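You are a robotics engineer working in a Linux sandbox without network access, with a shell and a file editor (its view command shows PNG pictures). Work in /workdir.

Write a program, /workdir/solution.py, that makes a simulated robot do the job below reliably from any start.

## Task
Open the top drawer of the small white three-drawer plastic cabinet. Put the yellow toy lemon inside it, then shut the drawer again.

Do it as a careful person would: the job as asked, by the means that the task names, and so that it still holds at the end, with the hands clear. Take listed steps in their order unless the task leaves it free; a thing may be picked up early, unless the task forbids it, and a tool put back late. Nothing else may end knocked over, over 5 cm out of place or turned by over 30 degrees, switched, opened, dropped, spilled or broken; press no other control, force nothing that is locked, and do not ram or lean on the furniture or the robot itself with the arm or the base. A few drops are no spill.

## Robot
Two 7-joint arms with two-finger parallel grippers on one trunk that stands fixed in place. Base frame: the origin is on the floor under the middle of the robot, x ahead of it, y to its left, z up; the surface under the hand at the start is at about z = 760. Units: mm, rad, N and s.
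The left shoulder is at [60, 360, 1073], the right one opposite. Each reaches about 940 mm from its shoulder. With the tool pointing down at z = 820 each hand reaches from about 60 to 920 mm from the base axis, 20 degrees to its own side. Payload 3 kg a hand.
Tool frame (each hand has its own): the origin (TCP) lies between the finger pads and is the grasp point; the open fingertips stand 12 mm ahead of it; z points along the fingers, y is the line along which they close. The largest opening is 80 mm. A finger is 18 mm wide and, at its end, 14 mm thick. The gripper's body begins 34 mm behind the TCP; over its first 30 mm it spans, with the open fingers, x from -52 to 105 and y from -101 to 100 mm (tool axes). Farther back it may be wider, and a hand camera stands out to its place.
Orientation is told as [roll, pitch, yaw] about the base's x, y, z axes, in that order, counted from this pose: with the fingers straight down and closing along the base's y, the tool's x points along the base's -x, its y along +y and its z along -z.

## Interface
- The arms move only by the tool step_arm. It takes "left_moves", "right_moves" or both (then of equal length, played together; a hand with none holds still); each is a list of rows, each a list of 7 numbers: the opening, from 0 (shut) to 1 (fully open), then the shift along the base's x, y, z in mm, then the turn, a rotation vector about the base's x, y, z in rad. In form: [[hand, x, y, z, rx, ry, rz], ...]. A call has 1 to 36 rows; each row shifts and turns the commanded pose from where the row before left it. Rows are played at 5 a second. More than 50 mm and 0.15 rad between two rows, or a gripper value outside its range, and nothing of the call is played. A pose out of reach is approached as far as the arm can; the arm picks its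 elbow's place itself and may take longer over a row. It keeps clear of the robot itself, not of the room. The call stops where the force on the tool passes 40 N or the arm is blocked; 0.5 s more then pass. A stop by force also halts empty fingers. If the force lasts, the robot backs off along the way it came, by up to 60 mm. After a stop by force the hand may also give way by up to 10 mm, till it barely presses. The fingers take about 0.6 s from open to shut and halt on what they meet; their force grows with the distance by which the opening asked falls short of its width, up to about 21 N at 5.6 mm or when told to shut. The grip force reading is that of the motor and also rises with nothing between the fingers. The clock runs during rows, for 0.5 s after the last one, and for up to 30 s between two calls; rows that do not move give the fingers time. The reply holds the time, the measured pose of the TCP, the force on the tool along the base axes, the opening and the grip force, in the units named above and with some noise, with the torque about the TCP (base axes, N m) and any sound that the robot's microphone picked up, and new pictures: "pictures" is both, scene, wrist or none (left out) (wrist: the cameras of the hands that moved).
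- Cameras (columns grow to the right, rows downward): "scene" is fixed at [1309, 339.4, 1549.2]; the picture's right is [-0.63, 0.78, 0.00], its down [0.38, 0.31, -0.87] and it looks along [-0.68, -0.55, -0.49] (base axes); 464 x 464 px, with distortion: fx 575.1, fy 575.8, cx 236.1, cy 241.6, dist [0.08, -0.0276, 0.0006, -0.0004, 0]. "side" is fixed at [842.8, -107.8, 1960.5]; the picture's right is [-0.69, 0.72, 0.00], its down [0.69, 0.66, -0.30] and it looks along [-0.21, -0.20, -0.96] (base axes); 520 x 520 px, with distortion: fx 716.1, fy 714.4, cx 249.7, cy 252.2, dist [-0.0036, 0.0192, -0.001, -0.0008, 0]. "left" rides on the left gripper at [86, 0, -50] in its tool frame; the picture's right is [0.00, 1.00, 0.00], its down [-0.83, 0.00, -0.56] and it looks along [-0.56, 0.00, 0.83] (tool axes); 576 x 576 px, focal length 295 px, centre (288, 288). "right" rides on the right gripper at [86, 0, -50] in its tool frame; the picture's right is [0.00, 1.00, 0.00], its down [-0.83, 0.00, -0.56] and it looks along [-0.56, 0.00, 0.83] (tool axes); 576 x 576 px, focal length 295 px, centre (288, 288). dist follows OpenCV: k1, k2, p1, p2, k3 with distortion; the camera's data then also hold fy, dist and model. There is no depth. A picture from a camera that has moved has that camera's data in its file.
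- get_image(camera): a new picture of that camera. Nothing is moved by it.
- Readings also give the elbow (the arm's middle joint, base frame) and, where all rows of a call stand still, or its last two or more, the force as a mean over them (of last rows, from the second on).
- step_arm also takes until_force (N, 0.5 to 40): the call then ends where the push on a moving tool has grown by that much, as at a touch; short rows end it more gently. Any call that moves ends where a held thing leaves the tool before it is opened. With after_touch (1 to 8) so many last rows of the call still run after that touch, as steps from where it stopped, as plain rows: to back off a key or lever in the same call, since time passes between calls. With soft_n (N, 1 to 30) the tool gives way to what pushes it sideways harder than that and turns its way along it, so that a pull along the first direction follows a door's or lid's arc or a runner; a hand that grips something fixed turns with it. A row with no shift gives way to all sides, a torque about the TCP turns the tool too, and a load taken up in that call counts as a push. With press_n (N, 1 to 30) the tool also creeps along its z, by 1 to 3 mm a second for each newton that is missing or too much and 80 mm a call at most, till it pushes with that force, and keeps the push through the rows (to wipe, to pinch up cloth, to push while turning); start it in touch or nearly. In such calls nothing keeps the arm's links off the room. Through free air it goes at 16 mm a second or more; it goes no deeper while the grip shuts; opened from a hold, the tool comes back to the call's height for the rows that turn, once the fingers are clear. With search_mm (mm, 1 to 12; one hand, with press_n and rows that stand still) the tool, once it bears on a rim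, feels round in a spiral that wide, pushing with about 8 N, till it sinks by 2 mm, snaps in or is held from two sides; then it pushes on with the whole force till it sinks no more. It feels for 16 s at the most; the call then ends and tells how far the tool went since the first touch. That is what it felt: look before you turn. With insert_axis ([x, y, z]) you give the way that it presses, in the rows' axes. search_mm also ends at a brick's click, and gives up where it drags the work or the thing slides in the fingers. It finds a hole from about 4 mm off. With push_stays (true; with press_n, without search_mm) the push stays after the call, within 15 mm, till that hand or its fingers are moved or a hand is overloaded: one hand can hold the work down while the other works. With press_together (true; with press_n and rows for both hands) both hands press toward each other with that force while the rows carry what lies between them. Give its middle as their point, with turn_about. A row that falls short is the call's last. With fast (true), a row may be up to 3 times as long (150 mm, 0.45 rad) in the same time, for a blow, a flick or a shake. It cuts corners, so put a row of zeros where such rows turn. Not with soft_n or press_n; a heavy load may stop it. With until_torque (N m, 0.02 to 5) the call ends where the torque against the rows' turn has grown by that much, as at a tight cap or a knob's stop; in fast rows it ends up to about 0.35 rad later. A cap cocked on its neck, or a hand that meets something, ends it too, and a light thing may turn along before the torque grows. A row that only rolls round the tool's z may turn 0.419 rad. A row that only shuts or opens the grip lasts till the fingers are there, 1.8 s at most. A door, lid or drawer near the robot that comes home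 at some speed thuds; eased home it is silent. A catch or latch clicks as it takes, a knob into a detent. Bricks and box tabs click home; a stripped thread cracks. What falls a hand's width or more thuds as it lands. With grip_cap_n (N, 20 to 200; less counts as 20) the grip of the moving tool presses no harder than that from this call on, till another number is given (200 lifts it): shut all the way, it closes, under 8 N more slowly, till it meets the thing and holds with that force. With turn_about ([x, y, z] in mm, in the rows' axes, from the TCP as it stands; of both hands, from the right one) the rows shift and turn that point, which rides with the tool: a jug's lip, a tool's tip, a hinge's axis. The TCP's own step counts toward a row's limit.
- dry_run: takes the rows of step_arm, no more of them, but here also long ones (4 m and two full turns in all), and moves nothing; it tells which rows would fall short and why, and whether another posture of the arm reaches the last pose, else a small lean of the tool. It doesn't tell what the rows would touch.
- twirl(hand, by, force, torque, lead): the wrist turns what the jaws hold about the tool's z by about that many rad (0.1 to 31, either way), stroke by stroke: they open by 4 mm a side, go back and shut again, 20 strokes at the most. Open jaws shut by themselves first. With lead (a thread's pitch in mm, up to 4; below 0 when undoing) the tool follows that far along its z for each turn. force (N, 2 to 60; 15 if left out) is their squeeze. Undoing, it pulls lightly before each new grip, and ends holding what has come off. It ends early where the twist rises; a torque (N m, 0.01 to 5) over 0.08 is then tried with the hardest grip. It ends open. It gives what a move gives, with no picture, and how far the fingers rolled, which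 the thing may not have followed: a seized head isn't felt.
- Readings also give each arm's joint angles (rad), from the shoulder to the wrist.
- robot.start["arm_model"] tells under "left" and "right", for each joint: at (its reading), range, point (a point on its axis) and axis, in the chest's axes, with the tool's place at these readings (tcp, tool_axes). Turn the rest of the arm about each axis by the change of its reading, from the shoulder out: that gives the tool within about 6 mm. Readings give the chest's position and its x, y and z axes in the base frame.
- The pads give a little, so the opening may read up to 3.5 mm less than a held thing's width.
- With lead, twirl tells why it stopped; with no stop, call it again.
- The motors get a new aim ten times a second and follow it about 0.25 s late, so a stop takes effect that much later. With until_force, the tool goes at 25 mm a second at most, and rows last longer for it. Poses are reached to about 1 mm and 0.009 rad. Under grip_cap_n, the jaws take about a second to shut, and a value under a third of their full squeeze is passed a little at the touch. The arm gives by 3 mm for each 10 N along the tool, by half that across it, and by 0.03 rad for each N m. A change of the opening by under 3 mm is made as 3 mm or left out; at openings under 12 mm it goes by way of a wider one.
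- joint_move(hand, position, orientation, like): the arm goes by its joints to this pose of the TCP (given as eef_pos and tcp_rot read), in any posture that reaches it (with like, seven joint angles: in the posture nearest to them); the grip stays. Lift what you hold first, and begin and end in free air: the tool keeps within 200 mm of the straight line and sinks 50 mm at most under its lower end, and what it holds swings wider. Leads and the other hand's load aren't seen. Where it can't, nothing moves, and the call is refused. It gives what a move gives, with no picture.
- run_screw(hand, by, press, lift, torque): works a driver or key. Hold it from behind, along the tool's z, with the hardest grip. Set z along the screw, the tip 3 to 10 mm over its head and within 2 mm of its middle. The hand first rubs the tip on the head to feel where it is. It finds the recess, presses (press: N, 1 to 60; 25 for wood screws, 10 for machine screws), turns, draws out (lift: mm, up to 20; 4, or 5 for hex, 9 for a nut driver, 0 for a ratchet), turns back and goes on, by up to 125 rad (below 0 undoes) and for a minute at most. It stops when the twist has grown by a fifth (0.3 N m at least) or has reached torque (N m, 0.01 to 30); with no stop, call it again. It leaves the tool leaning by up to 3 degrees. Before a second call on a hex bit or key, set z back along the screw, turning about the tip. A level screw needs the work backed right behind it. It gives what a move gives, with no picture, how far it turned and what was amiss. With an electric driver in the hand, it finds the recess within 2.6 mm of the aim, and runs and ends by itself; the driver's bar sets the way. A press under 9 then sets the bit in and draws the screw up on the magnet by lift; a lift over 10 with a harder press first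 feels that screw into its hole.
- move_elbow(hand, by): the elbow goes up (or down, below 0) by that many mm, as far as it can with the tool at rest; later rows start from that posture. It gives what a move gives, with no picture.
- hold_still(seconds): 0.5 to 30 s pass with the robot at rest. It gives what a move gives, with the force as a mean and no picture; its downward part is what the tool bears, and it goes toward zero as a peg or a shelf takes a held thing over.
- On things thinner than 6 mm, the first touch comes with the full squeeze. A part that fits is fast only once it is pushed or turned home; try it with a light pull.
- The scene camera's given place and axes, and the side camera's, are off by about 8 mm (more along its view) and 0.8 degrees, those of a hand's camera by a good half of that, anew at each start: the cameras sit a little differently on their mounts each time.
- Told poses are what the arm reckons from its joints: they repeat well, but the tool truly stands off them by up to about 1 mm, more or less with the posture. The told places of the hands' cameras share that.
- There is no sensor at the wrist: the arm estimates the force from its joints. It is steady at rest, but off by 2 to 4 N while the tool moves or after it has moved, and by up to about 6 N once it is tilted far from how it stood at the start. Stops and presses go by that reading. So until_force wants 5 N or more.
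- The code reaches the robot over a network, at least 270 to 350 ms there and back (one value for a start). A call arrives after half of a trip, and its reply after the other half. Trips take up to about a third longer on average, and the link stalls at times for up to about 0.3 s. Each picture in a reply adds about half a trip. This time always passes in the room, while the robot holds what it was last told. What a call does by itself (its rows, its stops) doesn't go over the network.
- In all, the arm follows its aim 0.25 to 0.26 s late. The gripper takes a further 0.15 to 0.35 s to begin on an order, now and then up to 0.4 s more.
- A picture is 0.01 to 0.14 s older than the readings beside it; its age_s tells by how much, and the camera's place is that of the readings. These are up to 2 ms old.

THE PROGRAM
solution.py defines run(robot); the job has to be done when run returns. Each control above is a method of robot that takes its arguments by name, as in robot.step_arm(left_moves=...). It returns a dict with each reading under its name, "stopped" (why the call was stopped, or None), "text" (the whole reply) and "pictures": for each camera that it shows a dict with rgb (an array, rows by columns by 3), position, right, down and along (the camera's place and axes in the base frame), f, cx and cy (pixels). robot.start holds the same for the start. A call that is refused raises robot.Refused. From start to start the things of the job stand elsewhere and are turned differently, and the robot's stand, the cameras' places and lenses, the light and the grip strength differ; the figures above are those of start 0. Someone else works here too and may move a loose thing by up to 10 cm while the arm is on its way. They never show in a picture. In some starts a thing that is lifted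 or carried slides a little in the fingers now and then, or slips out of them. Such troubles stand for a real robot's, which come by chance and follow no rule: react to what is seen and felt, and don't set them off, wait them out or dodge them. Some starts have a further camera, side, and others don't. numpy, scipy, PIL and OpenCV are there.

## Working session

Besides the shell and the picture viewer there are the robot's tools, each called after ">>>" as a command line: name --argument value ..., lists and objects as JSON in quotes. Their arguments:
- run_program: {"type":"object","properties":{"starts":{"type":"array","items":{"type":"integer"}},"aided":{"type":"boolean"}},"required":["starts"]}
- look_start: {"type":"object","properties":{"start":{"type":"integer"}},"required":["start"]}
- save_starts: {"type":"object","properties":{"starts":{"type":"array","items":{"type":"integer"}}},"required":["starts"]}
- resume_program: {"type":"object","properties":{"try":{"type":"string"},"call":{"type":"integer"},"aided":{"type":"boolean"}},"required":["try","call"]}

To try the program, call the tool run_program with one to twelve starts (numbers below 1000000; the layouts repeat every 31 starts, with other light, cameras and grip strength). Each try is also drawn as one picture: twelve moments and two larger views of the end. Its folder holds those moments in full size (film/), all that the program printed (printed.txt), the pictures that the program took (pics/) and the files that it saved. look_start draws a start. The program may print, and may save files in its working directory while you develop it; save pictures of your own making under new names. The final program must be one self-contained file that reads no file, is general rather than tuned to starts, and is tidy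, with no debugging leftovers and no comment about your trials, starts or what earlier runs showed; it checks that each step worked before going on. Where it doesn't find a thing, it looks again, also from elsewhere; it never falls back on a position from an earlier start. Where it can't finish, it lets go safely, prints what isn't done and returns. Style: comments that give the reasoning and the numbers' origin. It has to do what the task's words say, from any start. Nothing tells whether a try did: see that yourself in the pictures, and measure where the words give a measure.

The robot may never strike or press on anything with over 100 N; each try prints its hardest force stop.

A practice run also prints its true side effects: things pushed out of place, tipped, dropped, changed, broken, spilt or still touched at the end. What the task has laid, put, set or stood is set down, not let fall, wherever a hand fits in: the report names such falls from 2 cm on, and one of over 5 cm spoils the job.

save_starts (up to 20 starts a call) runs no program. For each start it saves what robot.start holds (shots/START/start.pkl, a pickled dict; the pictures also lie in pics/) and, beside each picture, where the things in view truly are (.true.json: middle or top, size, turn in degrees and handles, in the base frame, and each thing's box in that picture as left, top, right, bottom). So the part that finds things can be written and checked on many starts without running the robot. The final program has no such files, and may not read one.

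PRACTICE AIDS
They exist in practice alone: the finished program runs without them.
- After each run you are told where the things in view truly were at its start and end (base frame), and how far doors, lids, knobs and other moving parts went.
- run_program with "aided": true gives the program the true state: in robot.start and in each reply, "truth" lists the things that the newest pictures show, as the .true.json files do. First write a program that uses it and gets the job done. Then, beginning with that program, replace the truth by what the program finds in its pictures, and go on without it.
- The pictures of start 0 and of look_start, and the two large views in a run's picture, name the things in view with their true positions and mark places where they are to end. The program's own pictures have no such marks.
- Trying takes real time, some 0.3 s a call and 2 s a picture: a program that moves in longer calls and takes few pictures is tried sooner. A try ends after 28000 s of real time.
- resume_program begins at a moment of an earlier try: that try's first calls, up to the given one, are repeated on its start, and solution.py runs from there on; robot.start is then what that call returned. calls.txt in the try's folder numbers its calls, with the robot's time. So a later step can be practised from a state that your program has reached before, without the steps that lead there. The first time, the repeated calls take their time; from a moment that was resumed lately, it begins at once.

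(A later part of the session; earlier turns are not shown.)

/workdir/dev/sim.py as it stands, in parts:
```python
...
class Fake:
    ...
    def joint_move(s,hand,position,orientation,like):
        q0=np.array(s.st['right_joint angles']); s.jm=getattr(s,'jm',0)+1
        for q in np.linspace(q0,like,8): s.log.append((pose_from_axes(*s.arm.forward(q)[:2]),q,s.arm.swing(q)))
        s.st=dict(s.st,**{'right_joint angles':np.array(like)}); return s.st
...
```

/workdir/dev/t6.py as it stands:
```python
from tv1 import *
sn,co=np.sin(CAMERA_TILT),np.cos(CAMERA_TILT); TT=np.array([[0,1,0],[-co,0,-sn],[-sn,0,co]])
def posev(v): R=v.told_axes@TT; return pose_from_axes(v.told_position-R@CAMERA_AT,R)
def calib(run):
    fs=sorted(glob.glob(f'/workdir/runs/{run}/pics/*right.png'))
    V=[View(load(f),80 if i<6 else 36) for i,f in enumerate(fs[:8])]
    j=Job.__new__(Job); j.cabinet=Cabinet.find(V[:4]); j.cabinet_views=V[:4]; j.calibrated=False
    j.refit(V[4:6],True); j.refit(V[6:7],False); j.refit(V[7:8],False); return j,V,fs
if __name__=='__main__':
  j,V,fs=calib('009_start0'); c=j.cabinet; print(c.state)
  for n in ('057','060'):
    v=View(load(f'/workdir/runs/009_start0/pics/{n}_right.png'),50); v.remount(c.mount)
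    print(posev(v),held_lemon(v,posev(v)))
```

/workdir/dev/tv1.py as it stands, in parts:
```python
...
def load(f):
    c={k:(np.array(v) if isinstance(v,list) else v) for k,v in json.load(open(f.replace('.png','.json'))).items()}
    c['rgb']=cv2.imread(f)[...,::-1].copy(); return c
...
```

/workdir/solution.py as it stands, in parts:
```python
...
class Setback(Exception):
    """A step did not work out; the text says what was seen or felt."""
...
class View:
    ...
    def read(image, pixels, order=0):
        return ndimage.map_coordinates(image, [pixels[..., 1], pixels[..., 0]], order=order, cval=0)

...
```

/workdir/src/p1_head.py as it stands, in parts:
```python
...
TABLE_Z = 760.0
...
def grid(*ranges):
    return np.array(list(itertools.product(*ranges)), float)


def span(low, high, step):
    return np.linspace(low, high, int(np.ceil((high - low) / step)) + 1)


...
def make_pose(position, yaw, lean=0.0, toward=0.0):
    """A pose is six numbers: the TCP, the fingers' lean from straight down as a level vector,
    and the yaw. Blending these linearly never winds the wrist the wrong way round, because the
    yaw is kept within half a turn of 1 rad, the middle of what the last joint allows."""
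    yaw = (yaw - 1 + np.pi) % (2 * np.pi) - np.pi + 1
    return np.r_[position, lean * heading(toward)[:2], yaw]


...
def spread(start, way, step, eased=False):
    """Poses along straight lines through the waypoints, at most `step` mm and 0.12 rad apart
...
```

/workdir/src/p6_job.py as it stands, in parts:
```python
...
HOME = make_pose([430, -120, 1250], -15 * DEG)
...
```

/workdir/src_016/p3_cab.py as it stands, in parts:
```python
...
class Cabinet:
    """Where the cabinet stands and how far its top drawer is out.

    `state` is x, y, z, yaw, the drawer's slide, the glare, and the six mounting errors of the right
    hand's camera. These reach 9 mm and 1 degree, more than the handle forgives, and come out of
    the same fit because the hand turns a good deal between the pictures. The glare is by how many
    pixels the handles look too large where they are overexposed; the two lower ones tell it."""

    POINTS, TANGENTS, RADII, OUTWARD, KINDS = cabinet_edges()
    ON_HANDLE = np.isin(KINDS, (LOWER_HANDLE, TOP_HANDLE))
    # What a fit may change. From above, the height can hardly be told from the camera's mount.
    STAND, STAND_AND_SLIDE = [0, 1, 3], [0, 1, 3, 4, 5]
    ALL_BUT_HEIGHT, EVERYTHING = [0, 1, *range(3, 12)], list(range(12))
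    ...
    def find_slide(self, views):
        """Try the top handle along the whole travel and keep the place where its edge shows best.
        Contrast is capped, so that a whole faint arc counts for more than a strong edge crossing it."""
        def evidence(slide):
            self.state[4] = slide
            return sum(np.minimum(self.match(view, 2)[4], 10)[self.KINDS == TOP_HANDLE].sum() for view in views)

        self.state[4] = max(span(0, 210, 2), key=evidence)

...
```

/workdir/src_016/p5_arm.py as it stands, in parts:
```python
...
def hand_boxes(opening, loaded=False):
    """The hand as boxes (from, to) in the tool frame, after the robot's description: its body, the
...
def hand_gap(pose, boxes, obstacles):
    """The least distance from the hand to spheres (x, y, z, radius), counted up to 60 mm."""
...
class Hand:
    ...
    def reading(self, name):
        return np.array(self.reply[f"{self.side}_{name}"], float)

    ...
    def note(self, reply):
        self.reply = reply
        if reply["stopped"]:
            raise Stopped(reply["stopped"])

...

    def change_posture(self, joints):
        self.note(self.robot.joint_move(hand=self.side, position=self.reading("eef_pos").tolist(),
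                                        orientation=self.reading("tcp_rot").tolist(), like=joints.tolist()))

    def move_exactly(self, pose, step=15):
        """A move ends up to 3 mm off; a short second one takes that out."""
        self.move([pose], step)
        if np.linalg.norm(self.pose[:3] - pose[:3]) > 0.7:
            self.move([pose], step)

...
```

```bash
cd /workdir; cat src/p6_job.py; cat dev/build.sh; cat dev/t39.py; ls shots | wc -l; ls runs
```

```text
# ---------------------------------------------------------------------------------- the job

# High over the table, where nothing stands: one pose that looks at its near part and others that
# look at its far part from different sides.
HOME = make_pose([430, -120, 1250], -15 * DEG)
LOOKOUTS = [make_pose(position, azimuth * DEG, 25 * DEG, azimuth * DEG) for position, azimuth in
            (([600, -190, 1280], -10), ([680, -30, 1260], -40), ([560, -60, 1330], -25), ([620, -120, 1300], 15))]
LEFT_ASIDE = make_pose([400, 400, 1250], -35 * DEG)

HANDLE_OPENING = 36.0       # 14 mm to spare over and under the handle, clear of the next drawer
LEMON_OPENING = 72.0        # 10 mm to spare on each side
RELEASE_OPENING = 63.0      # 6 mm on each side; wider, the fingers need more of the drawer
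HOVER = 130.0               # over the lemon: the fingers are then above all the small things

EASY_STRETCH, FULL_STRETCH = 700.0, 710.0   # see stretch(); nearer to straight, the elbow has to race

# A rehearsed move: the posture to take first (or None), then the waypoints.
Route = namedtuple("Route", "cost risk posture way")


class Job:
    """The steps of the task, and what has been measured so far."""

    def __init__(self, robot):
        self.robot = robot
        self.left, self.hand = Hand(robot, "left"), Hand(robot, "right")
        self.arm = ArmModel(robot.start)
        self.pole = np.zeros((0, 4))
        self.bumps = np.zeros((0, 3))   # where the TCP was when the arm met something unforeseen
        self.felt = np.zeros((0, 3))    # where the fingertips were when they met something beside the lemon
        self.cabinet = None
        self.cabinet_views = []     # those taken since the cabinet was last touched
        self.calibrated = False     # once it is touched, its height and the camera's mount stay fixed
        self.table_views = []       # the latest looks at the lemon's surroundings
        self.lemon_hint = None      # where the lemon was last seen or lost
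        self.held = None            # its centre and axis in the tool frame, once it is gripped

    # ---- moving and looking

    @property
    def holds_lemon(self):
        """The pads give, so the 51 mm lemon reads a few mm less; empty fingers shut right up."""
        return self.hand.asked == 0 and 40 < self.hand.opening < 72

    def obstacles(self):
        if self.cabinet is None:
            return self.pole
        return np.vstack([self.pole, as_spheres(self.cabinet.obstacle())])

    def rehearse(self, posture, way, obstacles, boxes, limit):
        """The risk of taking that posture and then that way, and its length in steps of 25 mm.

        The risk grows steeply for each step nearer than 40 mm to anything; a joint's room counts as
        200 mm a rad. It is infinite if the move can't be made or costs more than `limit`."""
        def room_at(joints, pose):
            return min(self.arm.arm_gap(joints, obstacles), hand_gap(pose, boxes, obstacles),
                       200 * self.arm.joint_room(joints))

        def risk_at(joints, pose):
            room = room_at(joints, pose)
            return (max(0.0, 40 - room) / 10) ** 3 if room > least_room else np.inf

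        joints, poses = self.hand.joints, spread(self.hand.pose, way, 25)
        least_room = min(2.0, room_at(joints, self.hand.pose) - 1)     # a tight place may always be left
        risk, length = 0.0, len(poses)
        if cdist(self.bumps, np.array(poses)[:, :3]).min(initial=np.inf) < 40:
            return np.inf, length
        if posture is not None:
            risk = sum(risk_at(between, pose_from_axes(*self.arm.forward(between)[:2]))
                       for between in np.linspace(joints, posture, 5))
            joints, length = posture, length + 8
        for pose in poses:
            before, joints = joints, self.arm.follow(joints, pose)
            # A joint that has to race marks a singular posture, where the real arm may act otherwise.
            if joints is None or abs(joints - before).max() > 0.3 or risk + length > limit:
                return np.inf, length
            risk += risk_at(joints, pose)
        # The elbow wanders from move to move; it is kept near the top, a little toward the middle.
        # The third joint is kept from winding up, which would end with the shoulder flipped over.
        risk += (max(0.0, abs(self.arm.swing(joints) - 8 * DEG) - 12 * DEG) / (4 * DEG)) ** 2
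        return risk + 25 * max(0.0, abs(joints[2]) - 0.6) ** 2, length

    def plan_route(self, goal, then=(), limit=np.inf):
        """The best of a few routes to a pose in free air, or None: straight, rising first or sinking
        last, over the cabinet, or by way of the free middle of the table. If none is easy, they are
        tried with the elbow swung first. `then` are poses to follow, which must be possible too."""
        here, obstacles = self.hand.pose, self.obstacles()
        boxes = hand_boxes(self.hand.opening, self.holds_lemon)
        level = max(here[2], goal[2])
        over = max(level, TABLE_Z + LID_HEIGHT + 90)
        middle = np.r_[HOME[0] + 80, HOME[1], over, (here[3:] + goal[3:]) / 2]
        detours = [[], [raised(here, level), raised(goal, level)], [raised(here, over), raised(goal, over)],
                   [np.r_[middle[:2], here[2:]], np.r_[middle[:2], goal[2:]]],
                   [raised(here, over), middle, raised(goal, over)]]
        ways = [[pose for pose in detour if not (np.allclose(pose, here) or np.allclose(pose, goal))] + [goal]
                for detour in detours]
        best = None
        for angle in (None, 8 * DEG, 0.0, 24 * DEG):
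            posture = None if angle is None else self.arm.swung(self.hand.joints, here, angle)
            if angle is not None and posture is None:
                continue
            for way in ways:
                risk, length = self.rehearse(posture, way + list(then), obstacles, boxes, limit)
                if risk + length < limit:
                    best, limit = Route(risk + length, risk, posture, way), risk + length
                    if risk < 5:
                        return best
        return best

    def take(self, route, step=40):
        """Follow a route. If the arm meets something, it goes back 100 mm and shuns that place."""
        hand, loaded = self.hand, self.holds_lemon
        if route.posture is not None:
            hand.change_posture(route.posture)
        poses = [hand.pose] + spread(hand.pose, route.way, 10)
        try:
            hand.move(route.way, step)
        except Stopped:
            if loaded:
                hand.set_opening(0)     # the fingers shut right up if it was the lemon slipping out
            if loaded == self.holds_lemon:
                reached = int(np.argmin([np.linalg.norm(pose - hand.pose) for pose in poses]))
                retreat = poses[reached::-1][:11]
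                if np.linalg.norm(retreat[-1][:3] - hand.pose[:3]) > 50:
                    self.bumps = np.vstack([self.bumps, hand.pose[:3]])
                hand.play(retreat + retreat[-1:] * 2)
            raise

    def travel(self, goals):
        """Go to the first of these poses that is easy to reach, or else to the least risky one;
        says whether any was reached. A move that fails is planned anew once."""
        goals = [goal for goal in goals if stretch(goal) < EASY_STRETCH]
        for _ in range(2):
            best = None
            for goal in goals:
                best = self.plan_route(goal, limit=best.cost if best else np.inf) or best
                if best and best.risk < 10:
                    break
            if best is None:
                break
            try:
                self.take(best)
                return True
            except Setback as setback:
                print(f"On the way: {setback}.")
        return False

    def back_off(self):
        """Leave a tight place by 100 mm: up, back along the fingers, or up and leaning where the
        arm is nearly stretched. Of the ways within reach it takes the one with most room."""
        here, obstacles = self.hand.pose, self.obstacles()
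        boxes = hand_boxes(self.hand.opening)
        if hand_gap(here, boxes, obstacles) > 30 and hand_height(here, boxes) > 110:
            return

        def merit(goal):
            room = sum(min(20.0, hand_gap(pose, boxes, obstacles)) for pose in np.linspace(here, goal, 10))
            return stretch(goal) < FULL_STRETCH, room

        try:
            self.hand.move([max(shifted(here, 100 * UP), backed(here, 100), over(here, 100), key=merit)], step=15)
        except Setback as setback:
            print(f"Backing off: {setback}.")

    def look(self):
        view = self.hand.look()
        if self.cabinet is not None:
            view.remount(self.cabinet.mount)
        return view

    # ---- finding the cabinet

    def survey(self):
        """Clear the view, then find the camera stand and the cabinet, and note where the lemon is."""
        views = [View(self.robot.start["pictures"]["right"], self.hand.opening)]
        self.left.move([LEFT_ASIDE])
        left_view = self.left.look()
        # Nothing is known of the room yet: the hand first draws in sideways toward the robot's middle.
        inward = self.hand.pose
        inward[1] = max(inward[1], HOME[1])
        self.hand.move([inward, HOME])
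        views.append(self.look())
        self.pole = find_pole(views + [left_view])
        if not len(self.pole):
            self.hand.move([make_pose(HOME[:3], -50 * DEG)])
            self.pole = find_pole([self.look()])
        self.find_cabinet(views)
        # The camera's mount is known now, which makes the stand's place some 5 mm better.
        self.pole = max(find_pole(views), self.pole, key=len)
        for view in views:
            lemon = find_lemon(view, self.cabinet)
            if lemon is not None:
                self.lemon_hint = lemon[0]
                break
        self.inspect()

    def find_cabinet(self, views):
        """Add views from the lookouts till the cabinet is found."""
        for number, pose in enumerate(LOOKOUTS):
            if self.travel([pose]):
                views.append(self.look())
            cabinet = Cabinet.find(views, self.cabinet) if number > 0 else None
            if cabinet is not None:
                self.cabinet, self.cabinet_views = cabinet, list(views)
                return
        raise Setback("the cabinet was not found")

    def refit(self, views, from_above):
        """Fit the cabinet with these new views; says whether they show it where the fit puts it.

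        Views from above show the slide, level ones the height. A wide search can be drawn to the
        wrong edges and a narrow one can miss the right ones, so the better of both is kept."""
        free = (Cabinet.STAND_AND_SLIDE if self.calibrated
                else Cabinet.ALL_BUT_HEIGHT if from_above else Cabinet.EVERYTHING)
        everything, best, best_share = self.cabinet_views + views, None, 0.6
        for reaches in ((6, 4), (20, 12, 8, 5)):
            cabinet = Cabinet(self.cabinet.state)
            cabinet.fit(everything, free, reaches, [OUTLINE])
            if from_above:
                cabinet.find_slide(views)
            cabinet.fit(everything, free, (5, 3, 3))
            share = cabinet.agreement(views, OUTLINE, RAIL, RIM)
            if share > best_share and (not from_above or cabinet.agreement(views, TOP_HANDLE, RIM) > 0.5):
                best, best_share = cabinet, share
        if best is not None:
            self.cabinet.state, self.cabinet_views = best.state, everything
            self.cabinet.state[4] = max(0.0, best.slide)
        for view in everything:
            view.remount(self.cabinet.mount)
        return best is not None

    def inspect(self):
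        """Measure the cabinet and the drawer's slide from two sides above its front; returns the views."""
        for attempt in range(3):
            if attempt:
                self.find_cabinet([])
            cabinet, views = self.cabinet, []
            # With the drawer out, the camera aims inside it and stands farther off.
            target = cabinet.to_base([HANDLE_U + 0.65 * cabinet.slide, 0, HANDLE_Z])
            for angle in (15, 45):
                if self.travel(viewpoint(target, cabinet.yaw + np.pi + (angle + aside + 7 * attempt) * DEG,
                                         slant * DEG, 270 + 0.25 * cabinet.slide)
                               for aside in (0, 10, 20) for slant in (40, 48)):
                    views.append(self.look())
            if views and self.refit(views, from_above=True):
                return views
        raise Setback("the cabinet and its top handle could not be measured")

    # ---- the drawer

    def handle_pose(self, slide):
        """Level fingers, one over and one under the handle. The TCP is 3 mm inside the handle's
        tip, which leaves the fingertips 3 mm short of the lid. The hand comes in up to 15 degrees
        from the shoulder's side, to save reach."""
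        position = self.cabinet.to_base([HANDLE_U - 3 + slide, 0, HANDLE_Z])
        inward = self.cabinet.yaw + np.pi
        aslant = (bearing(position - SHOULDER) - inward + np.pi) % (2 * np.pi) - np.pi
        toward = inward + np.clip(aslant, -15 * DEG, 15 * DEG)
        return make_pose(position, toward + np.pi / 2, np.pi / 2, toward)

    def pinch_and_slide(self, goal):
        """Take the top handle, move it along the runners to that slide, and let go."""
        cabinet, hand = self.cabinet, self.hand
        hand.set_opening(HANDLE_OPENING)
        route = self.plan_route(self.handle_pose(cabinet.slide + 90), [self.handle_pose(cabinet.slide + 50)])
        if route is None:
            raise Setback("there is no clear way to the handle")
        self.take(route)
        for distance in (35, 0):
            # Level looks from close by finish the calibration; later the drawer would hide too much.
            if not self.calibrated and not self.refit([self.look()], from_above=False):
                raise Setback("the cabinet is not where it was measured")
            hand.move_exactly(self.handle_pose(cabinet.slide + distance))
        self.cabinet_views, self.calibrated = [], True
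        hand.set_opening(0)
        if not 3 < hand.opening < 11:
            raise Setback(f"the fingers shut to {hand.opening:.0f} mm, not on the 8 mm handle")
        # Eased at both ends and at most 40 mm/s. Shutting goes 3 mm past home, which the arm's
        # give and the pads take up.
        end = shifted(hand.pose, cabinet.out * (goal - cabinet.slide - (3 if goal == 0 else 0)))
        try:
            hand.move([end], step=8)
        finally:
            cabinet.state[4] = np.clip(cabinet.to_local(hand.pose[:3])[0] - HANDLE_U + 3, 0, 210)
        hand.set_opening(HANDLE_OPENING)
        hand.move([shifted(hand.pose, 60 * cabinet.out)], step=15)

    def slide_drawer(self, goal):
        """Bring the top drawer to that slide and see that it is there."""
< truncated lines 290-333 >
... find_lemon(self.table_views[-1], self.cabinet)
                if lemon is None:
                    if last is None and len(self.table_views) > 1:
                        break
                    continue
                if last is not None and np.linalg.norm(lemon[0] - last[0]) < 12:
                    return lemon
                last = lemon
                self.lemon_hint = hint = lemon[0]
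        raise NotFound("the lemon was not found on the table")

    def plan_grasp(self, centre, yaw):
        """A grip across the lemon's waist and the way to the pose over it. Upright and square to
        the lemon is best; the hand turns or leans only to keep off the things round it."""
        obstacles, boxes = self.obstacles(), hand_boxes(LEMON_OPENING)
        clutter = as_spheres(np.vstack([find_clutter(self.table_views, centre, 170), self.felt]))
        options = []
        for side, askew in grid((0, np.pi), np.array([0, -12, 12, -24, 24]) * DEG):
            for lean, toward in [(0, 0), *grid(np.array([10, 20, 30, 42]) * DEG, np.arange(12) * 30 * DEG)]:
                grasp = backed(make_pose(centre, yaw + side + askew, lean, yaw + askew + toward), GRIP_ABOVE_CENTRE)
                room = hand_gap(grasp, boxes, obstacles)
                if hand_height(grasp, boxes) < 6 or room < 10 or stretch(grasp) > FULL_STRETCH:
                    continue
                gap = min(hand_gap(backed(grasp, height), boxes, clutter) for height in (0, 20))
                tilt = abs(tool_axes(grasp)[2, 1])      # of the line between the pads
                # 7 mm from a neighbour weighs about as much as 18 degrees askew or the steepest lean.
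                cost = 0.8 * max(0.0, 14 - gap) ** 2 + 40 * lean + 100 * tilt + 400 * askew ** 2
                # A first guess at the room for wrist and forearm decides which are rehearsed first.
                wrist = backed(grasp, 207)[:3]
                limb = np.vstack([np.linspace(backed(grasp, 130)[:3], wrist, 3), np.linspace(wrist, SHOULDER, 8)])
                room = min(room, sphere_gap(limb, 55, obstacles))
                options.append((cost + (60 - room) ** 2 / 25, cost, grasp))
        best, least = None, np.inf
        for number, (_, cost, grasp) in enumerate(sorted(options, key=lambda option: option[0])[:40]):
            if best is not None and number >= 8:
                break
            route = self.plan_route(backed(grasp, HOVER), [grasp], least - cost)
            if route is not None:
                best, least = (grasp, route), cost + route.cost
        if best is None:
            raise OutOfReach("there is no clear way to the lemon")
        return best

    def pick_lemon(self):
        """Find the lemon, grip it and lift it clear of the small things."""
        hand = self.hand
        hand.set_opening(LEMON_OPENING)
        centre, yaw = self.search_lemon()
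        grasp, route = self.plan_grasp(centre, yaw)
        self.take(route)
        # Someone may move it meanwhile, so it is measured again on the way down; at 55 mm the
        # fingertips are still 20 mm over it.
        for height in (55, 0):
            lemon = find_lemon(self.look(), self.cabinet)
            if lemon is not None:
                self.lemon_hint = lemon[0]
            if lemon is None or np.linalg.norm(lemon[0] - centre) > 12 or abs(np.sin(lemon[1] - yaw)) > 0.4:
                raise Setback("the lemon is no longer where it was")
            try:    # readings are up to 6 N off in motion, so a touch is taken as 10 N
                hand.move([backed(shifted(grasp, lemon[0] - centre), height)], step=15, until_force=10)
            except Stopped:
                tips = grid([0], np.array([1, -1]) * (LEMON_OPENING / 2 + 7), [14])
                self.felt = np.vstack([self.felt, hand.pose[:3] + tips @ tool_axes(hand.pose).T])
                raise Setback("the fingers met something on the way down") from None
        self.held = np.array([GRIP_ABOVE_CENTRE * UP, heading(yaw) @ tool_axes(grasp)])
        hand.set_opening(0)
        if not self.holds_lemon:
            raise Setback(f"the fingers shut to {hand.opening:.0f} mm, not on the lemon")
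        hand.move([backed(hand.pose, HOVER)], step=15)

    def look_at_held(self):
        self.held = held_lemon(self.look(), self.hand.pose, self.held)
        return self.held

    def plan_placing(self, held):
        """Where and how to set the lemon into the drawer, and the way to the pose over that.

        With the lemon on the drawer's floor the hand's body is about level with the rim, and the
        drawer is at the end of the arm's reach. So spot, yaw and lean are searched for the pose
        that leaves the least gap under the lemon while the hand keeps 3.5 mm from the drawer."""
        cabinet, boxes = self.cabinet, hand_boxes(RELEASE_OPENING)
        lid_edge = cabinet.to_base(grid([HALF_DEPTH], span(-HALF_WIDTH, HALF_WIDTH, 5), (-14, -7, 0)))
        walls = as_spheres(np.vstack([cabinet.drawer_points(5, [RIM_Z, RIM_Z - 25]), lid_edge]))
        options = []
        # 53 mm from a wall's outside leave the lemon 8 mm of room whichever way it points.
        for back, v, lean in grid(span(53, 113, 12), span(-66, 66, 11), np.array([0, 2.5, 5, 8, 12]) * DEG):
            spot = cabinet.to_base([DRAWER_FRONT + cabinet.slide - back, v, FLOOR_Z])
            if stretch(make_pose(spot + 35 * UP, 0.0, lean, bearing(spot - SHOULDER))) > FULL_STRETCH:
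                continue
            for yaw in cabinet.yaw + np.arange(24) * 15 * DEG:
                setting = (spot, yaw, lean, bearing(spot - SHOULDER))
                pose, gap = resting_pose(*setting, held), 1.0      # under the lemon, so as not to press
                while gap < 17 and (room := hand_gap(shifted(pose, UP * gap), boxes, walls)) < 3.5:
                    gap += 4 - room
                if gap < 17:
                    # The fingers and the lemon, far from the arm's stiff parts, want some room too.
                    finger_room = min(10.0, hand_gap(pose, boxes[3:], walls))
                    options.append((gap + 0.5 * abs(pose[5] - 1) + 0.2 * abs(pose[5] - self.hand.pose[5])
                                    + max(0, stretch(pose) - 695) / 10 - 0.3 * finger_room, gap, setting))
        for _, gap, setting in sorted(options, key=lambda option: option[0])[:30]:
            pose = shifted(resting_pose(*setting, held), UP * gap)
            route = self.plan_route(over(pose, RIM_Z - FLOOR_Z + 35), [over(pose, 45)])
            if route is not None:
                return setting, gap, route
        raise Setback("there is no clear way into the drawer")

    def carry(self, route):
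        """Take a route with the lemon, at most 125 mm/s, and see that it is still held."""
        try:
            self.take(route, step=25)
        finally:
            self.lemon_hint = np.r_[self.hand.pose[:2], TABLE_Z]    # where it falls if it slips out
        if not self.holds_lemon:
            raise Setback("the lemon has slipped out")

    def place_lemon(self):
        """Set the held lemon on the drawer's floor and lift the hand out."""
        hand = self.hand
        held = self.look_at_held()
        setting, gap, route = self.plan_placing(held)
        self.carry(route)
        # It may have slid in the fingers: then the hand stops that much higher. It goes down by
        # position, since even a light press on the open drawer would tip the cabinet.
        pose = shifted(resting_pose(*setting, held), UP * gap)
        pose = raised(pose, resting_pose(*setting, self.look_at_held())[2] + 1)
        self.cabinet_views = []
        hand.move_exactly(over(pose, 45))
        hand.move([pose], step=8)
        hand.set_opening(RELEASE_OPENING)
        hand.move([route.way[-1]], step=15)

    def lemon_in_drawer(self):
        """Whether some spot on the drawer's floor has a lemon's core over it that is yellow in
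        both views; two views fix its height. The lemon may be seen through a milky wall."""
        views, cabinet = self.inspect(), self.cabinet
        spots = grid(span(DRAWER_FRONT - 40, DRAWER_FRONT + cabinet.slide - 30, 5), span(-90, 90, 5),
                     [FLOOR_Z + LEMON_RADIUS])
        cores = cabinet.to_base(spots[:, None] + 14 * np.vstack([np.eye(3), -np.eye(3)]))
        return np.all([view.shows(cores, view.mask("pale yellow")) for view in views], axis=(0, 2)).any()

    def put_on_table(self):
        """Set the held lemon down on the barest spot in easy reach before the shoulder."""
        hand = self.hand
        self.travel([HOME])
        middle = np.r_[HOME[0] + 80, HOME[1] - 80, TABLE_Z]
        things = np.vstack([self.obstacles(), as_spheres(find_clutter([self.look()], middle, 260))])
        boxes, held = hand_boxes(LEMON_OPENING, True), self.look_at_held()
        poses = [resting_pose(middle + offset, 0.0, 0.0, 0.0, held)
                 for offset in grid((0, -50, 50, -100), (0, 50, -50, 100, -100), [1])]
        for pose in sorted(poses, key=lambda pose: -hand_gap(pose, boxes, things)):
            route = self.plan_route(backed(pose, HOVER), [pose])
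            if route is not None:
                self.carry(route)
                pose = resting_pose(np.r_[pose[:2], TABLE_Z + 1], 0.0, 0.0, 0.0, self.look_at_held())
                hand.move([pose], step=12)
                hand.set_opening(LEMON_OPENING)
                hand.move([route.way[-1]], step=15)
                return
        raise Setback("there is no free spot for the lemon")

    def fetch_from_under_drawer(self):
        """The open drawer is in the way: shut it, lay the lemon in the open, and pull it out again."""
        self.slide_drawer(0)
        try:
            self.pick_lemon()
            self.put_on_table()
        except OutOfReach:
            raise
        except Setback as setback:
            print(f"Moving the lemon into the open: {setback}.")
            self.let_go()
        self.slide_drawer(PULL)

    def stow_lemon(self):
        """Pick and place till the lemon is seen in the drawer; a slip or a moved lemon costs one round."""
        searches = 0
        for _ in range(8):
            lost = False
            try:
                if self.holds_lemon:    # the last grip did not get it in; a new one may
                    self.put_on_table()
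                self.pick_lemon()
                self.place_lemon()
            except OutOfReach as setback:
                print(f"Fetching the lemon: {setback}.")
                self.fetch_from_under_drawer()
                continue
            except Setback as setback:
                print(f"Fetching the lemon: {setback}.")
                lost = isinstance(setback, NotFound)
                self.hand.set_opening(self.hand.asked)      # takes new readings
                if not self.holds_lemon:
                    self.hand.set_opening(RELEASE_OPENING if self.over_drawer() else LEMON_OPENING)
                self.back_off()
            if not self.holds_lemon and (lost or self.over_drawer()) and self.lemon_in_drawer():
                print("The lemon lies in the drawer.")
                return
            searches += lost
            if searches == 2:
                raise NotFound("the lemon is neither on the table nor in the drawer")
        raise Setback("the lemon is not in the drawer after eight attempts")

    def over_drawer(self):
        """Whether a lemon that leaves the hand here could end in the drawer."""
        u, v, z = self.cabinet.to_local(self.hand.pose[:3])
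        return z > FLOOR_Z and u < DRAWER_FRONT + self.cabinet.slide + 60 and abs(v) < DRAWER_HALF_WIDTH + 60

    # ---- the end

    def let_go(self):
        """Free the hand without dropping or dragging anything."""
        if self.holds_lemon:
            self.back_off()
            self.put_on_table()
        elif self.hand.asked == 0:
            self.hand.set_opening(HANDLE_OPENING)
        self.back_off()

    def withdraw(self):
        self.let_go()
        self.travel([HOME])


def run(robot):
    job, not_done = Job(robot), []

    def attempt(name, step, possible=True):
        try:
            if possible:
                step()
                return True
        except (Setback, robot.Refused) as reason:
            print(f"Giving up trying to {name}: {reason}.")
        not_done.append(name)
        return False

    found = attempt("find the cabinet", job.survey)
    opened = attempt("open the top drawer", lambda: job.slide_drawer(PULL), found)
    attempt("put the lemon into it", job.stow_lemon, opened)
    # Even without the lemon the drawer is not left standing open.
    attempt("shut the drawer", lambda: job.slide_drawer(0), attempt("let go", job.let_go) and opened)
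    attempt("draw the hand back", job.withdraw)
    print(f"Not done: {', '.join(not_done)}." if not_done
          else "Done: the lemon is in the top drawer and the drawer is shut.")
#!/bin/bash
cd /workdir; cat src/p[1-6]*.py "$@" > solution.py; python3 -c "import solution"
import sys,re; sys.path.insert(0,'/workdir/dev')
from t6 import *
L={}
for d in sorted(glob.glob('runs/01[1-8]_*'))+sorted(glob.glob('shots/*')):
    s=int(re.findall(r'\d+',d)[-1]); c=json.load(open(d+'/pics/000_right.json'))
    L.setdefault(s%31,[]).append(np.array(c['position'])+[86,0,-50])
rod=lambda dy:np.vstack([grid([430],[-548+dy],TABLE_Z+span(0,440,10),[20]),grid([430],[-548+dy],TABLE_Z+span(450,500,25),[65])])
for k in sorted(L):
    a=np.array(L[k]); dy=100 if k in (1,2,4,12,15,17,21,27,28) else 0 if k in (0,6,22,24,30) else 50
    p=make_pose(a.mean(0),0.); q=p.copy(); q[1]=max(q[1],HOME[1])
    g=min(hand_gap(x,hand_boxes(80),rod(dy)) for x in [p]+spread(p,[q,HOME],10))
    print(k,len(a),a.mean(0).round().astype(int).tolist(),'spread',int(np.ptp(a,axis=0).max()),'gap',int(g),end=' | ' if k%2==0 else '\n')
40
003_start0
004_start0
005_start0
006_start1
006_start10
006_start11
006_start2
006_start22
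006_start4
006_start7
006_start9
007_start0
007_start18
007_start29
007_start5
007_start8
008_start0
009_start0
010_start18
010_start29
010_start4
011_start18
011_start8
011_start9
012_start63
012_start64
012_start65
012_start67
012_start68
012_start69
012_start72
012_start73
012_start74
012_start75
013_start67
013_start76
013_start77
013_start78
013_start79
013_start81
014_start113
014_start114
014_start115
014_start116
014_start117
014_start118
014_start119
014_start120
014_start121
014_start123
015_start1003
015_start2005
015_start3007
015_start3010
015_start4001
015_start5002
015_start6004
015_start7005
016_start5002
016_start8006
016_start8007
016_start8015
016_start8021
016_start8022
016_start8025
016_start9004
017_start8015
017_start8021
017_start9004
017_start9005
017_start9007
017_start9014
018_start123456
018_start20011
018_start234567
018_start31337
018_start345678
018_start456789
018_start47001
018_start52014
018_start66123
018_start77777
018_start88010
018_start91234
```

```bash
cd /workdir; sed -n 288,336p src/p6_job.py; cat dev/t6.py | head -60; cat dev/tv1.py; ls shots/0 shots/0/pics; cat shots/0/pics/000_scene.json
```

```text
    def slide_drawer(self, goal):
        """Bring the top drawer to that slide and see that it is there."""
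        for _ in range(4):
            try:
                self.pinch_and_slide(goal)
            except Setback as setback:
                print(f"Moving the drawer: {setback}.")
                self.hand.set_opening(HANDLE_OPENING)
                self.back_off()
            self.inspect()
            print(f"The top drawer is {self.cabinet.slide:.1f} mm out.")
            # The slide is measured to 2 mm. Open, it only has to leave room for the hand.
            if abs(self.cabinet.slide - goal) < (3 if goal == 0 else 12):
                return
        raise Setback("the drawer did not go where it should")

    # ---- the lemon

    def lemon_hints(self):
        """Places worth a look: the last known one, what the other cameras see, then the whole table."""
        if self.lemon_hint is not None:
            yield self.lemon_hint
        for name in self.robot.start["pictures"]:
            if name != "right":
                picture = self.robot.get_image(camera=name)["pictures"][name]
                lemon = find_lemon(View(picture, self.left.opening if name == "left" else None), self.cabinet)
                if lemon is not None:
                    yield lemon[0]
        yield self.cabinet.to_base([DRAWER_FRONT + 100, 0, -LID_HEIGHT])    # under the open drawer
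        for x, y in ((550, -200), (700, -420), (350, -100), (550, 150), (850, 150)):
            yield np.array([x, y, TABLE_Z])

    def search_lemon(self):
        """The lemon on the table, seen at rest from two sides by the right hand's camera."""
        for hint in self.lemon_hints():
            self.table_views, last = [], None
            for angle in (-15, 25, -35, 5):
                azimuth = bearing(hint - SHOULDER)
                # What lies near the cabinet may be under the drawer and shows only from low down.
                hidden = abs(self.cabinet.to_local(hint)[:2] - [DRAWER_FRONT + PULL / 2, 0]).max() < 170
                stands = ((55, 400), (62, 480)) if hidden else ((25, 380), (35, 450))
                if not self.travel(viewpoint(hint, azimuth + (angle + aside) * DEG, slant * DEG, distance)
                                   for slant, distance in stands for aside in (0, -25, 25, -50)):
                    continue
                self.table_views.append(self.look())
                lemon = find_lemon(self.table_views[-1], self.cabinet)
                if lemon is None:
                    if last is None and len(self.table_views) > 1:
                        break
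from tv1 import *
sn,co=np.sin(CAMERA_TILT),np.cos(CAMERA_TILT); TT=np.array([[0,1,0],[-co,0,-sn],[-sn,0,co]])
def posev(v): R=v.told_axes@TT; return pose_from_axes(v.told_position-R@CAMERA_AT,R)
def calib(run):
    fs=sorted(glob.glob(f'/workdir/runs/{run}/pics/*right.png'))
    V=[View(load(f),80 if i<6 else 36) for i,f in enumerate(fs[:8])]
    j=Job.__new__(Job); j.cabinet=Cabinet.find(V[:4]); j.cabinet_views=V[:4]; j.calibrated=False
    j.refit(V[4:6],True); j.refit(V[6:7],False); j.refit(V[7:8],False); return j,V,fs
if __name__=='__main__':
  j,V,fs=calib('009_start0'); c=j.cabinet; print(c.state)
  for n in ('057','060'):
    v=View(load(f'/workdir/runs/009_start0/pics/{n}_right.png'),50); v.remount(c.mount)
    print(posev(v),held_lemon(v,posev(v)))
import sys,json,glob,pickle,time; sys.path.insert(0,'/workdir/dev')
import numpy as np,cv2
np.set_printoptions(precision=2,suppress=True,linewidth=200)
exec(''.join(open(f).read() for f in sorted(glob.glob('/workdir/src/p[1-6]*.py'))))
def load(f):
    c={k:(np.array(v) if isinstance(v,list) else v) for k,v in json.load(open(f.replace('.png','.json'))).items()}
    c['rgb']=cv2.imread(f)[...,::-1].copy(); return c
DY={1:100,2:100,4:100,7:50,9:50,10:50,11:50,22:0}
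if __name__=='__main__':
  for s,dy in DY.items():
    fs=sorted(glob.glob(f'/workdir/runs/006_start{s}/pics/*right.png'))
    V=[View(load(f),80 if i<7 else 36) for i,f in enumerate(fs)]
    t=time.time(); st=Cabinet.find_stand(V[:3]); t1=time.time()-t
    T=np.r_[1054,-386+dy,1050,132*DEG]
    print(s,st[:2]-T[:2],'%.1f'%(st[2]/DEG),'%.1fs'%t1)
    c=Cabinet(np.r_[st[:2],TABLE_Z+LID_HEIGHT,st[2],np.zeros(7)])
    def rep(tag,V): print('   ',tag,c.state[:3]-T[:3],'%.2f'%(c.yaw/DEG),'%.1f'%c.slide,c.mount[:3],c.mount[3:]/DEG,np.array([c.agreement(V,k) for k in range(4)]),'%.1fs'%(time.time()-t))
    c.fit(V[:3],c.STAND,(16,10,6),[OUTLINE]); c.fit(V[:3],c.EVERYTHING,(6,4,3)); rep('survey',V[:3])
    c.fit(V[:5],c.EVERYTHING,(14,10,6),[OUTLINE]);c.fit(V[:5],c.EVERYTHING,(6,4,3)); rep('B',V[3:5])
    c.fit(V[:5]+V[6:7],c.EVERYTHING,(10,6,4,3)); rep('D',V[6:7])
    c.fit(V[:5]+V[6:],c.EVERYTHING,(6,4,3)); rep('E',V[7:])
    c.find_slide(V[3:5]); a=c.slide; c.fit(V[3:5],c.STAND_AND_SLIDE,(4,3,3)); rep('slide %.0f'%a,V[3:5])
shots/0:
pics
start.pkl

shots/0/pics:
000_left.json
000_left.png
000_left.true.json
000_right.json
000_right.png
000_right.true.json
000_scene.json
000_scene.png
000_scene.true.json
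000_side.json
000_side.png
000_side.true.json
{"position": [1309.0, 339.4, 1549.2], "right": [-0.6284, 0.7779, 0.0], "down": [0.3845, 0.3107, -0.8693], "along": [-0.6762, -0.5463, -0.4943], "f": 575.1, "cx": 236.1, "cy": 241.6, "fy": 575.8, "dist": [0.08, -0.0276, 0.0006, -0.0004, 0], "model": "radial", "age_s": 0.034}
```

```bash
cd /workdir; cat > dev/t40.py <<'E'
import sys,re; sys.path.insert(0,'/workdir/dev')
from t6 import *
rows=[]
for d in sorted(glob.glob('runs/0*_*'))+sorted(glob.glob('shots/*')):
    s=int(re.findall(r'\d+',d)[-1])
    try: c=json.load(open(d+'/pics/000_right.json')); sc=json.load(open(d+'/pics/000_scene.json'))
    except Exception as e: continue
    rows.append((s,tuple((np.array(c['position'])+[86,0,-50]).round()),tuple(np.round(sc['position']))))
rows=sorted(set(rows),key=lambda r:(r[0]%31,r[0]))
for s,p,sc in rows:
    k=s%31
    dy=100 if k in (1,2,4,12,15,17,21,27,28) else 0 if k in (0,6,22,24,30) else 50
    if p[1]<-400+dy-50: print(s,k,dy,[int(x) for x in p])
print(len(rows))
E
python3 dev/t40.py
```

```text
1 1 100 [526, -372, 1162]
91234 1 100 [594, -355, 1174]
33 2 100 [570, -361, 1230]
4001 2 100 [556, -351, 1200]
456789 4 100 [518, -372, 1161]
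67 5 50 [546, -428, 1164]
8006 8 50 [314, -695, 1206]
10 10 50 [527, -441, 1256]
123456 14 50 [481, -419, 1263]
9005 15 100 [550, -394, 1176]
16 16 50 [523, -403, 1245]
20011 16 50 [527, -446, 1242]
20 20 50 [544, -427, 1257]
21 21 100 [534, -373, 1183]
234567 21 100 [316, -693, 1182]
118 25 50 [522, -418, 1198]
31337 27 100 [538, -424, 1264]
28 28 100 [566, -363, 1229]
77777 29 50 [531, -422, 1217]
95
```

>>> save_starts --starts '[3101,3102,3104,3112,3115,3117,3121,3127,3128,3132,3133,3135,3143,3146,3148,3152,3158,3159,3163,3164]'

```text
shots/3101: start.pkl, pics/000_scene.true.json, pics/000_right.true.json, pics/000_left.true.json, pics/000_side.true.json
shots/3102: start.pkl, pics/000_scene.true.json, pics/000_right.true.json, pics/000_left.true.json, pics/000_side.true.json
shots/3104: start.pkl, pics/000_scene.true.json, pics/000_right.true.json, pics/000_left.true.json, pics/000_side.true.json
shots/3112: start.pkl, pics/000_scene.true.json, pics/000_right.true.json, pics/000_left.true.json, pics/000_side.true.json
shots/3115: start.pkl, pics/000_scene.true.json, pics/000_right.true.json, pics/000_left.true.json, pics/000_side.true.json
shots/3117: start.pkl, pics/000_scene.true.json, pics/000_right.true.json, pics/000_left.true.json, pics/000_side.true.json
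shots/3121: start.pkl, pics/000_scene.true.json, pics/000_right.true.json, pics/000_left.true.json, pics/000_side.true.json
shots/3127: start.pkl, pics/000_scene.true.json, pics/000_right.true.json, pics/000_left.true.json, pics/000_side.true.json
shots/3128: start.pkl, pics/000_scene.true.json, pics/000_right.true.json, pics/000_left.true.json, pics/000_side.true.json
shots/3132: start.pkl, pics/000_scene.true.json, pics/000_right.true.json, pics/000_left.true.json, pics/000_side.true.json
shots/3133: start.pkl, pics/000_scene.true.json, pics/000_right.true.json, pics/000_left.true.json, pics/000_side.true.json
shots/3135: start.pkl, pics/000_scene.true.json, pics/000_right.true.json, pics/000_left.true.json, pics/000_side.true.json
shots/3143: start.pkl, pics/000_scene.true.json, pics/000_right.true.json, pics/000_left.true.json, pics/000_side.true.json
shots/3146: start.pkl, pics/000_scene.true.json, pics/000_right.true.json, pics/000_left.true.json, pics/000_side.true.json
shots/3148: start.pkl, pics/000_scene.true.json, pics/000_right.true.json, pics/000_left.true.json, pics/000_side.true.json
shots/3152: start.pkl, pics/000_scene.true.json, pics/000_right.true.json, pics/000_left.true.json, pics/000_side.true.json
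shots/3158: start.pkl, pics/000_scene.true.json, pics/000_right.true.json, pics/000_left.true.json, pics/000_side.true.json
shots/3159: start.pkl, pics/000_scene.true.json, pics/000_right.true.json, pics/000_left.true.json, pics/000_side.true.json
shots/3163: start.pkl, pics/000_scene.true.json, pics/000_right.true.json, pics/000_left.true.json, pics/000_side.true.json
shots/3164: start.pkl, pics/000_scene.true.json, pics/000_right.true.json, pics/000_left.true.json, pics/000_side.true.json
```

>>> save_starts --starts '[3166,3174,3177,3179,3183,3189,3190,3194,3195,3197,3205,3208,3210,3214,3220,3221,3225,3226,3228,3236]'

```text
shots/3166: start.pkl, pics/000_scene.true.json, pics/000_right.true.json, pics/000_left.true.json, pics/000_side.true.json
shots/3174: start.pkl, pics/000_scene.true.json, pics/000_right.true.json, pics/000_left.true.json, pics/000_side.true.json
shots/3177: start.pkl, pics/000_scene.true.json, pics/000_right.true.json, pics/000_left.true.json, pics/000_side.true.json
shots/3179: start.pkl, pics/000_scene.true.json, pics/000_right.true.json, pics/000_left.true.json, pics/000_side.true.json
shots/3183: start.pkl, pics/000_scene.true.json, pics/000_right.true.json, pics/000_left.true.json, pics/000_side.true.json
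shots/3189: start.pkl, pics/000_scene.true.json, pics/000_right.true.json, pics/000_left.true.json, pics/000_side.true.json
shots/3190: start.pkl, pics/000_scene.true.json, pics/000_right.true.json, pics/000_left.true.json, pics/000_side.true.json
shots/3194: start.pkl, pics/000_scene.true.json, pics/000_right.true.json, pics/000_left.true.json, pics/000_side.true.json
shots/3195: start.pkl, pics/000_scene.true.json, pics/000_right.true.json, pics/000_left.true.json, pics/000_side.true.json
shots/3197: start.pkl, pics/000_scene.true.json, pics/000_right.true.json, pics/000_left.true.json, pics/000_side.true.json
shots/3205: start.pkl, pics/000_scene.true.json, pics/000_right.true.json, pics/000_left.true.json, pics/000_side.true.json
shots/3208: start.pkl, pics/000_scene.true.json, pics/000_right.true.json, pics/000_left.true.json, pics/000_side.true.json
shots/3210: start.pkl, pics/000_scene.true.json, pics/000_right.true.json, pics/000_left.true.json, pics/000_side.true.json
shots/3214: start.pkl, pics/000_scene.true.json, pics/000_right.true.json, pics/000_left.true.json, pics/000_side.true.json
shots/3220: start.pkl, pics/000_scene.true.json, pics/000_right.true.json, pics/000_left.true.json, pics/000_side.true.json
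shots/3221: start.pkl, pics/000_scene.true.json, pics/000_right.true.json, pics/000_left.true.json, pics/000_side.true.json
shots/3225: start.pkl, pics/000_scene.true.json, pics/000_right.true.json, pics/000_left.true.json, pics/000_side.true.json
shots/3226: start.pkl, pics/000_scene.true.json, pics/000_right.true.json, pics/000_left.true.json, pics/000_side.true.json
shots/3228: start.pkl, pics/000_scene.true.json, pics/000_right.true.json, pics/000_left.true.json, pics/000_side.true.json
shots/3236: start.pkl, pics/000_scene.true.json, pics/000_right.true.json, pics/000_left.true.json, pics/000_side.true.json
```

>>> save_starts --starts '[3239,3241,3245,3251,3252,3256,3257,3259,3267,3270,3272,3276,3282,3283,3287,3288,3290,3298,3301,3303]'

```text
shots/3239: start.pkl, pics/000_scene.true.json, pics/000_right.true.json, pics/000_left.true.json, pics/000_side.true.json
shots/3241: start.pkl, pics/000_scene.true.json, pics/000_right.true.json, pics/000_left.true.json, pics/000_side.true.json
shots/3245: start.pkl, pics/000_scene.true.json, pics/000_right.true.json, pics/000_left.true.json, pics/000_side.true.json
shots/3251: start.pkl, pics/000_scene.true.json, pics/000_right.true.json, pics/000_left.true.json, pics/000_side.true.json
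shots/3252: start.pkl, pics/000_scene.true.json, pics/000_right.true.json, pics/000_left.true.json, pics/000_side.true.json
shots/3256: start.pkl, pics/000_scene.true.json, pics/000_right.true.json, pics/000_left.true.json, pics/000_side.true.json
shots/3257: start.pkl, pics/000_scene.true.json, pics/000_right.true.json, pics/000_left.true.json, pics/000_side.true.json
shots/3259: start.pkl, pics/000_scene.true.json, pics/000_right.true.json, pics/000_left.true.json, pics/000_side.true.json
shots/3267: start.pkl, pics/000_scene.true.json, pics/000_right.true.json, pics/000_left.true.json, pics/000_side.true.json
shots/3270: start.pkl, pics/000_scene.true.json, pics/000_right.true.json, pics/000_left.true.json, pics/000_side.true.json
shots/3272: start.pkl, pics/000_scene.true.json, pics/000_right.true.json, pics/000_left.true.json, pics/000_side.true.json
shots/3276: start.pkl, pics/000_scene.true.json, pics/000_right.true.json, pics/000_left.true.json, pics/000_side.true.json
shots/3282: start.pkl, pics/000_scene.true.json, pics/000_right.true.json, pics/000_left.true.json, pics/000_side.true.json
shots/3283: start.pkl, pics/000_scene.true.json, pics/000_right.true.json, pics/000_left.true.json, pics/000_side.true.json
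shots/3287: start.pkl, pics/000_scene.true.json, pics/000_right.true.json, pics/000_left.true.json, pics/000_side.true.json
shots/3288: start.pkl, pics/000_scene.true.json, pics/000_right.true.json, pics/000_left.true.json, pics/000_side.true.json
shots/3290: start.pkl, pics/000_scene.true.json, pics/000_right.true.json, pics/000_left.true.json, pics/000_side.true.json
shots/3298: start.pkl, pics/000_scene.true.json, pics/000_right.true.json, pics/000_left.true.json, pics/000_side.true.json
shots/3301: start.pkl, pics/000_scene.true.json, pics/000_right.true.json, pics/000_left.true.json, pics/000_side.true.json
shots/3303: start.pkl, pics/000_scene.true.json, pics/000_right.true.json, pics/000_left.true.json, pics/000_side.true.json
```

```bash
cd /workdir; cat > dev/t41.py <<'E'
import sys,re; sys.path.insert(0,'/workdir/dev')
from t6 import *
import matplotlib; matplotlib.use('Agg')
E
python3 -c "import matplotlib" 2>&1 | tail -1
cat > dev/t41.py <<'E'
import sys,re; sys.path.insert(0,'/workdir/dev')
from t6 import *
seen={}
for d in sorted(glob.glob('runs/0*_*'))+sorted(glob.glob('shots/*')):
    s=int(re.findall(r'\d+',d)[-1])
    try: c=json.load(open(d+'/pics/000_right.json'))
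    except Exception as e: continue
    seen[s]=(np.array(c['position'])+[86,0,-50],d)
def real(dy):
    head=grid(span(413,470,6),span(-587+dy,-535+dy,6),span(1210,1290,8),[0])
    return np.vstack([grid([430],[-548+dy],TABLE_Z+span(0,440,10),[20]),head])
out=[]
for s,(p,d) in seen.items():
    k=s%31
    dy=100 if k in (1,2,4,12,15,17,21,27,28) else 0 if k in (0,6,22,24,30) else 50
    p=make_pose(p,0.); q=p.copy(); q[1]=max(q[1],HOME[1])
    g=[hand_gap(x,hand_boxes(80),real(dy)) for x in [p]+spread(p,[q,HOME],8)]
    out.append((round(min(g)),round(g[0]),s,dy,p[:3].round().astype(int).tolist()))
out.sort()
for o in out[:25]: print(o)
print(len(out))
P=np.array([o[4] for o in out]); print(P.min(0),P.max(0))
print(sorted([(o[4],o[3]) for o in out if o[4][1]<-450]))
E
python3 dev/t41.py
```

```text
ModuleNotFoundError: No module named 'matplotlib'
(-6, -6, 3115, 100, [555, -416, 1250])
(-6, -6, 3210, 100, [560, -416, 1236])
(0, 0, 3194, 100, [496, -334, 1230])
(0, 0, 8022, 0, [480, -434, 1246])
(0, 0, 123456, 50, [481, -419, 1263])
(2, 2, 77, 100, [471, -347, 1258])
(3, 3, 3303, 100, [542, -405, 1177])
(4, 4, 75, 50, [461, -383, 1260])
(4, 4, 3301, 100, [561, -406, 1195])
(5, 5, 88010, 100, [507, -336, 1238])
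(6, 6, 9007, 100, [508, -344, 1213])
(8, 8, 31337, 100, [538, -424, 1264])
(9, 9, 3236, 100, [509, -327, 1219])
(13, 13, 1003, 50, [488, -370, 1219])
(14, 14, 3135, 100, [516, -346, 1168])
(14, 14, 9005, 100, [550, -394, 1176])
(14, 14, 20011, 50, [527, -446, 1242])
(15, 15, 47001, 50, [422, -368, 1254])
(16, 16, 3101, 100, [518, -389, 1228])
(16, 16, 456789, 100, [518, -372, 1161])
(17, 17, 3177, 100, [517, -360, 1263])
(18, 18, 3, 50, [445, -358, 1158])
(18, 18, 3245, 100, [520, -361, 1258])
(19, 19, 10, 50, [527, -441, 1256])
(20, 20, 118, 50, [522, -418, 1198])
155
[ 314 -695 1154] [ 596 -255 1265]
[([314, -695, 1206], 50), ([316, -693, 1182], 100), ([316, -692, 1223], 100), ([317, -693, 1161], 100), ([323, -687, 1168], 100)]
```

```bash
cd /workdir; cat >> dev/t41.py <<'E'
print('closer than at start:',[o for o in out if o[0]<o[1]-1 and o[0]<50])
E
python3 dev/t41.py | tail -1
cp solution.py dev/solution_run018.py
python3 - <<'E'
import re
p='src/p3_cab.py'; s=open(p).read()
a='        self.state[4] = max(span(0, 210, 2), key=evidence)'
assert a in s
s=s.replace(a,'        self.state[4] = max(span(-4, 210, 2), key=evidence)    # glare can make a shut one read below 0')
a="hand's camera. These reach 9 mm and 1 degree, more than the handle forgives, and come out of"
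assert a in s
s=s.replace(a,"hand's camera. These can pass 10 mm and 1 degree, more than the handle forgives, and come out of")
open(p,'w').write(s)
p='src/p5_arm.py'; s=open(p).read()
a=s[s.index("    def change_posture"):s.index("    def move_exactly")]
b='''    def change_posture(self, joints):
        try:
            self.note(self.robot.joint_move(hand=self.side, position=self.reading("eef_pos").tolist(),
                                            orientation=self.reading("tcp_rot").tolist(), like=joints.tolist()))
        except self.robot.Refused as reason:
            raise Setback(f"the arm could not swing its elbow ({reason})") from None

'''
s=s.replace(a,b); open(p,'w').write(s)
E
sed -i 's|    # glare can make a shut one read below 0|    # a shut drawer may read a little below 0|' src/p3_cab.py
dev/build.sh; awk 'length>118' solution.py; diff dev/solution_run018.py solution.py
```

```text
closer than at start: [(35, 60, 3190, 100, [323, -687, 1168]), (41, 60, 3152, 100, [317, -693, 1161]), (44, 60, 234567, 100, [316, -693, 1182]), (45, 60, 3276, 100, [316, -692, 1223]), (47, 60, 8006, 50, [314, -695, 1206])]
296c296
<     hand's camera. These reach 9 mm and 1 degree, more than the handle forgives, and come out of
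---
>     hand's camera. These can pass 10 mm and 1 degree, more than the handle forgives, and come out of
458c458
<         self.state[4] = max(span(0, 210, 2), key=evidence)
---
>         self.state[4] = max(span(-4, 210, 2), key=evidence)    # a shut drawer may read a little below 0
762,763c762,766
<         self.note(self.robot.joint_move(hand=self.side, position=self.reading("eef_pos").tolist(),
<                                         orientation=self.reading("tcp_rot").tolist(), like=joints.tolist()))
---
>         try:
>             self.note(self.robot.joint_move(hand=self.side, position=self.reading("eef_pos").tolist(),
>                                             orientation=self.reading("tcp_rot").tolist(), like=joints.tolist()))
>         except self.robot.Refused as reason:
>             raise Setback(f"the arm could not swing its elbow ({reason})") from None
```

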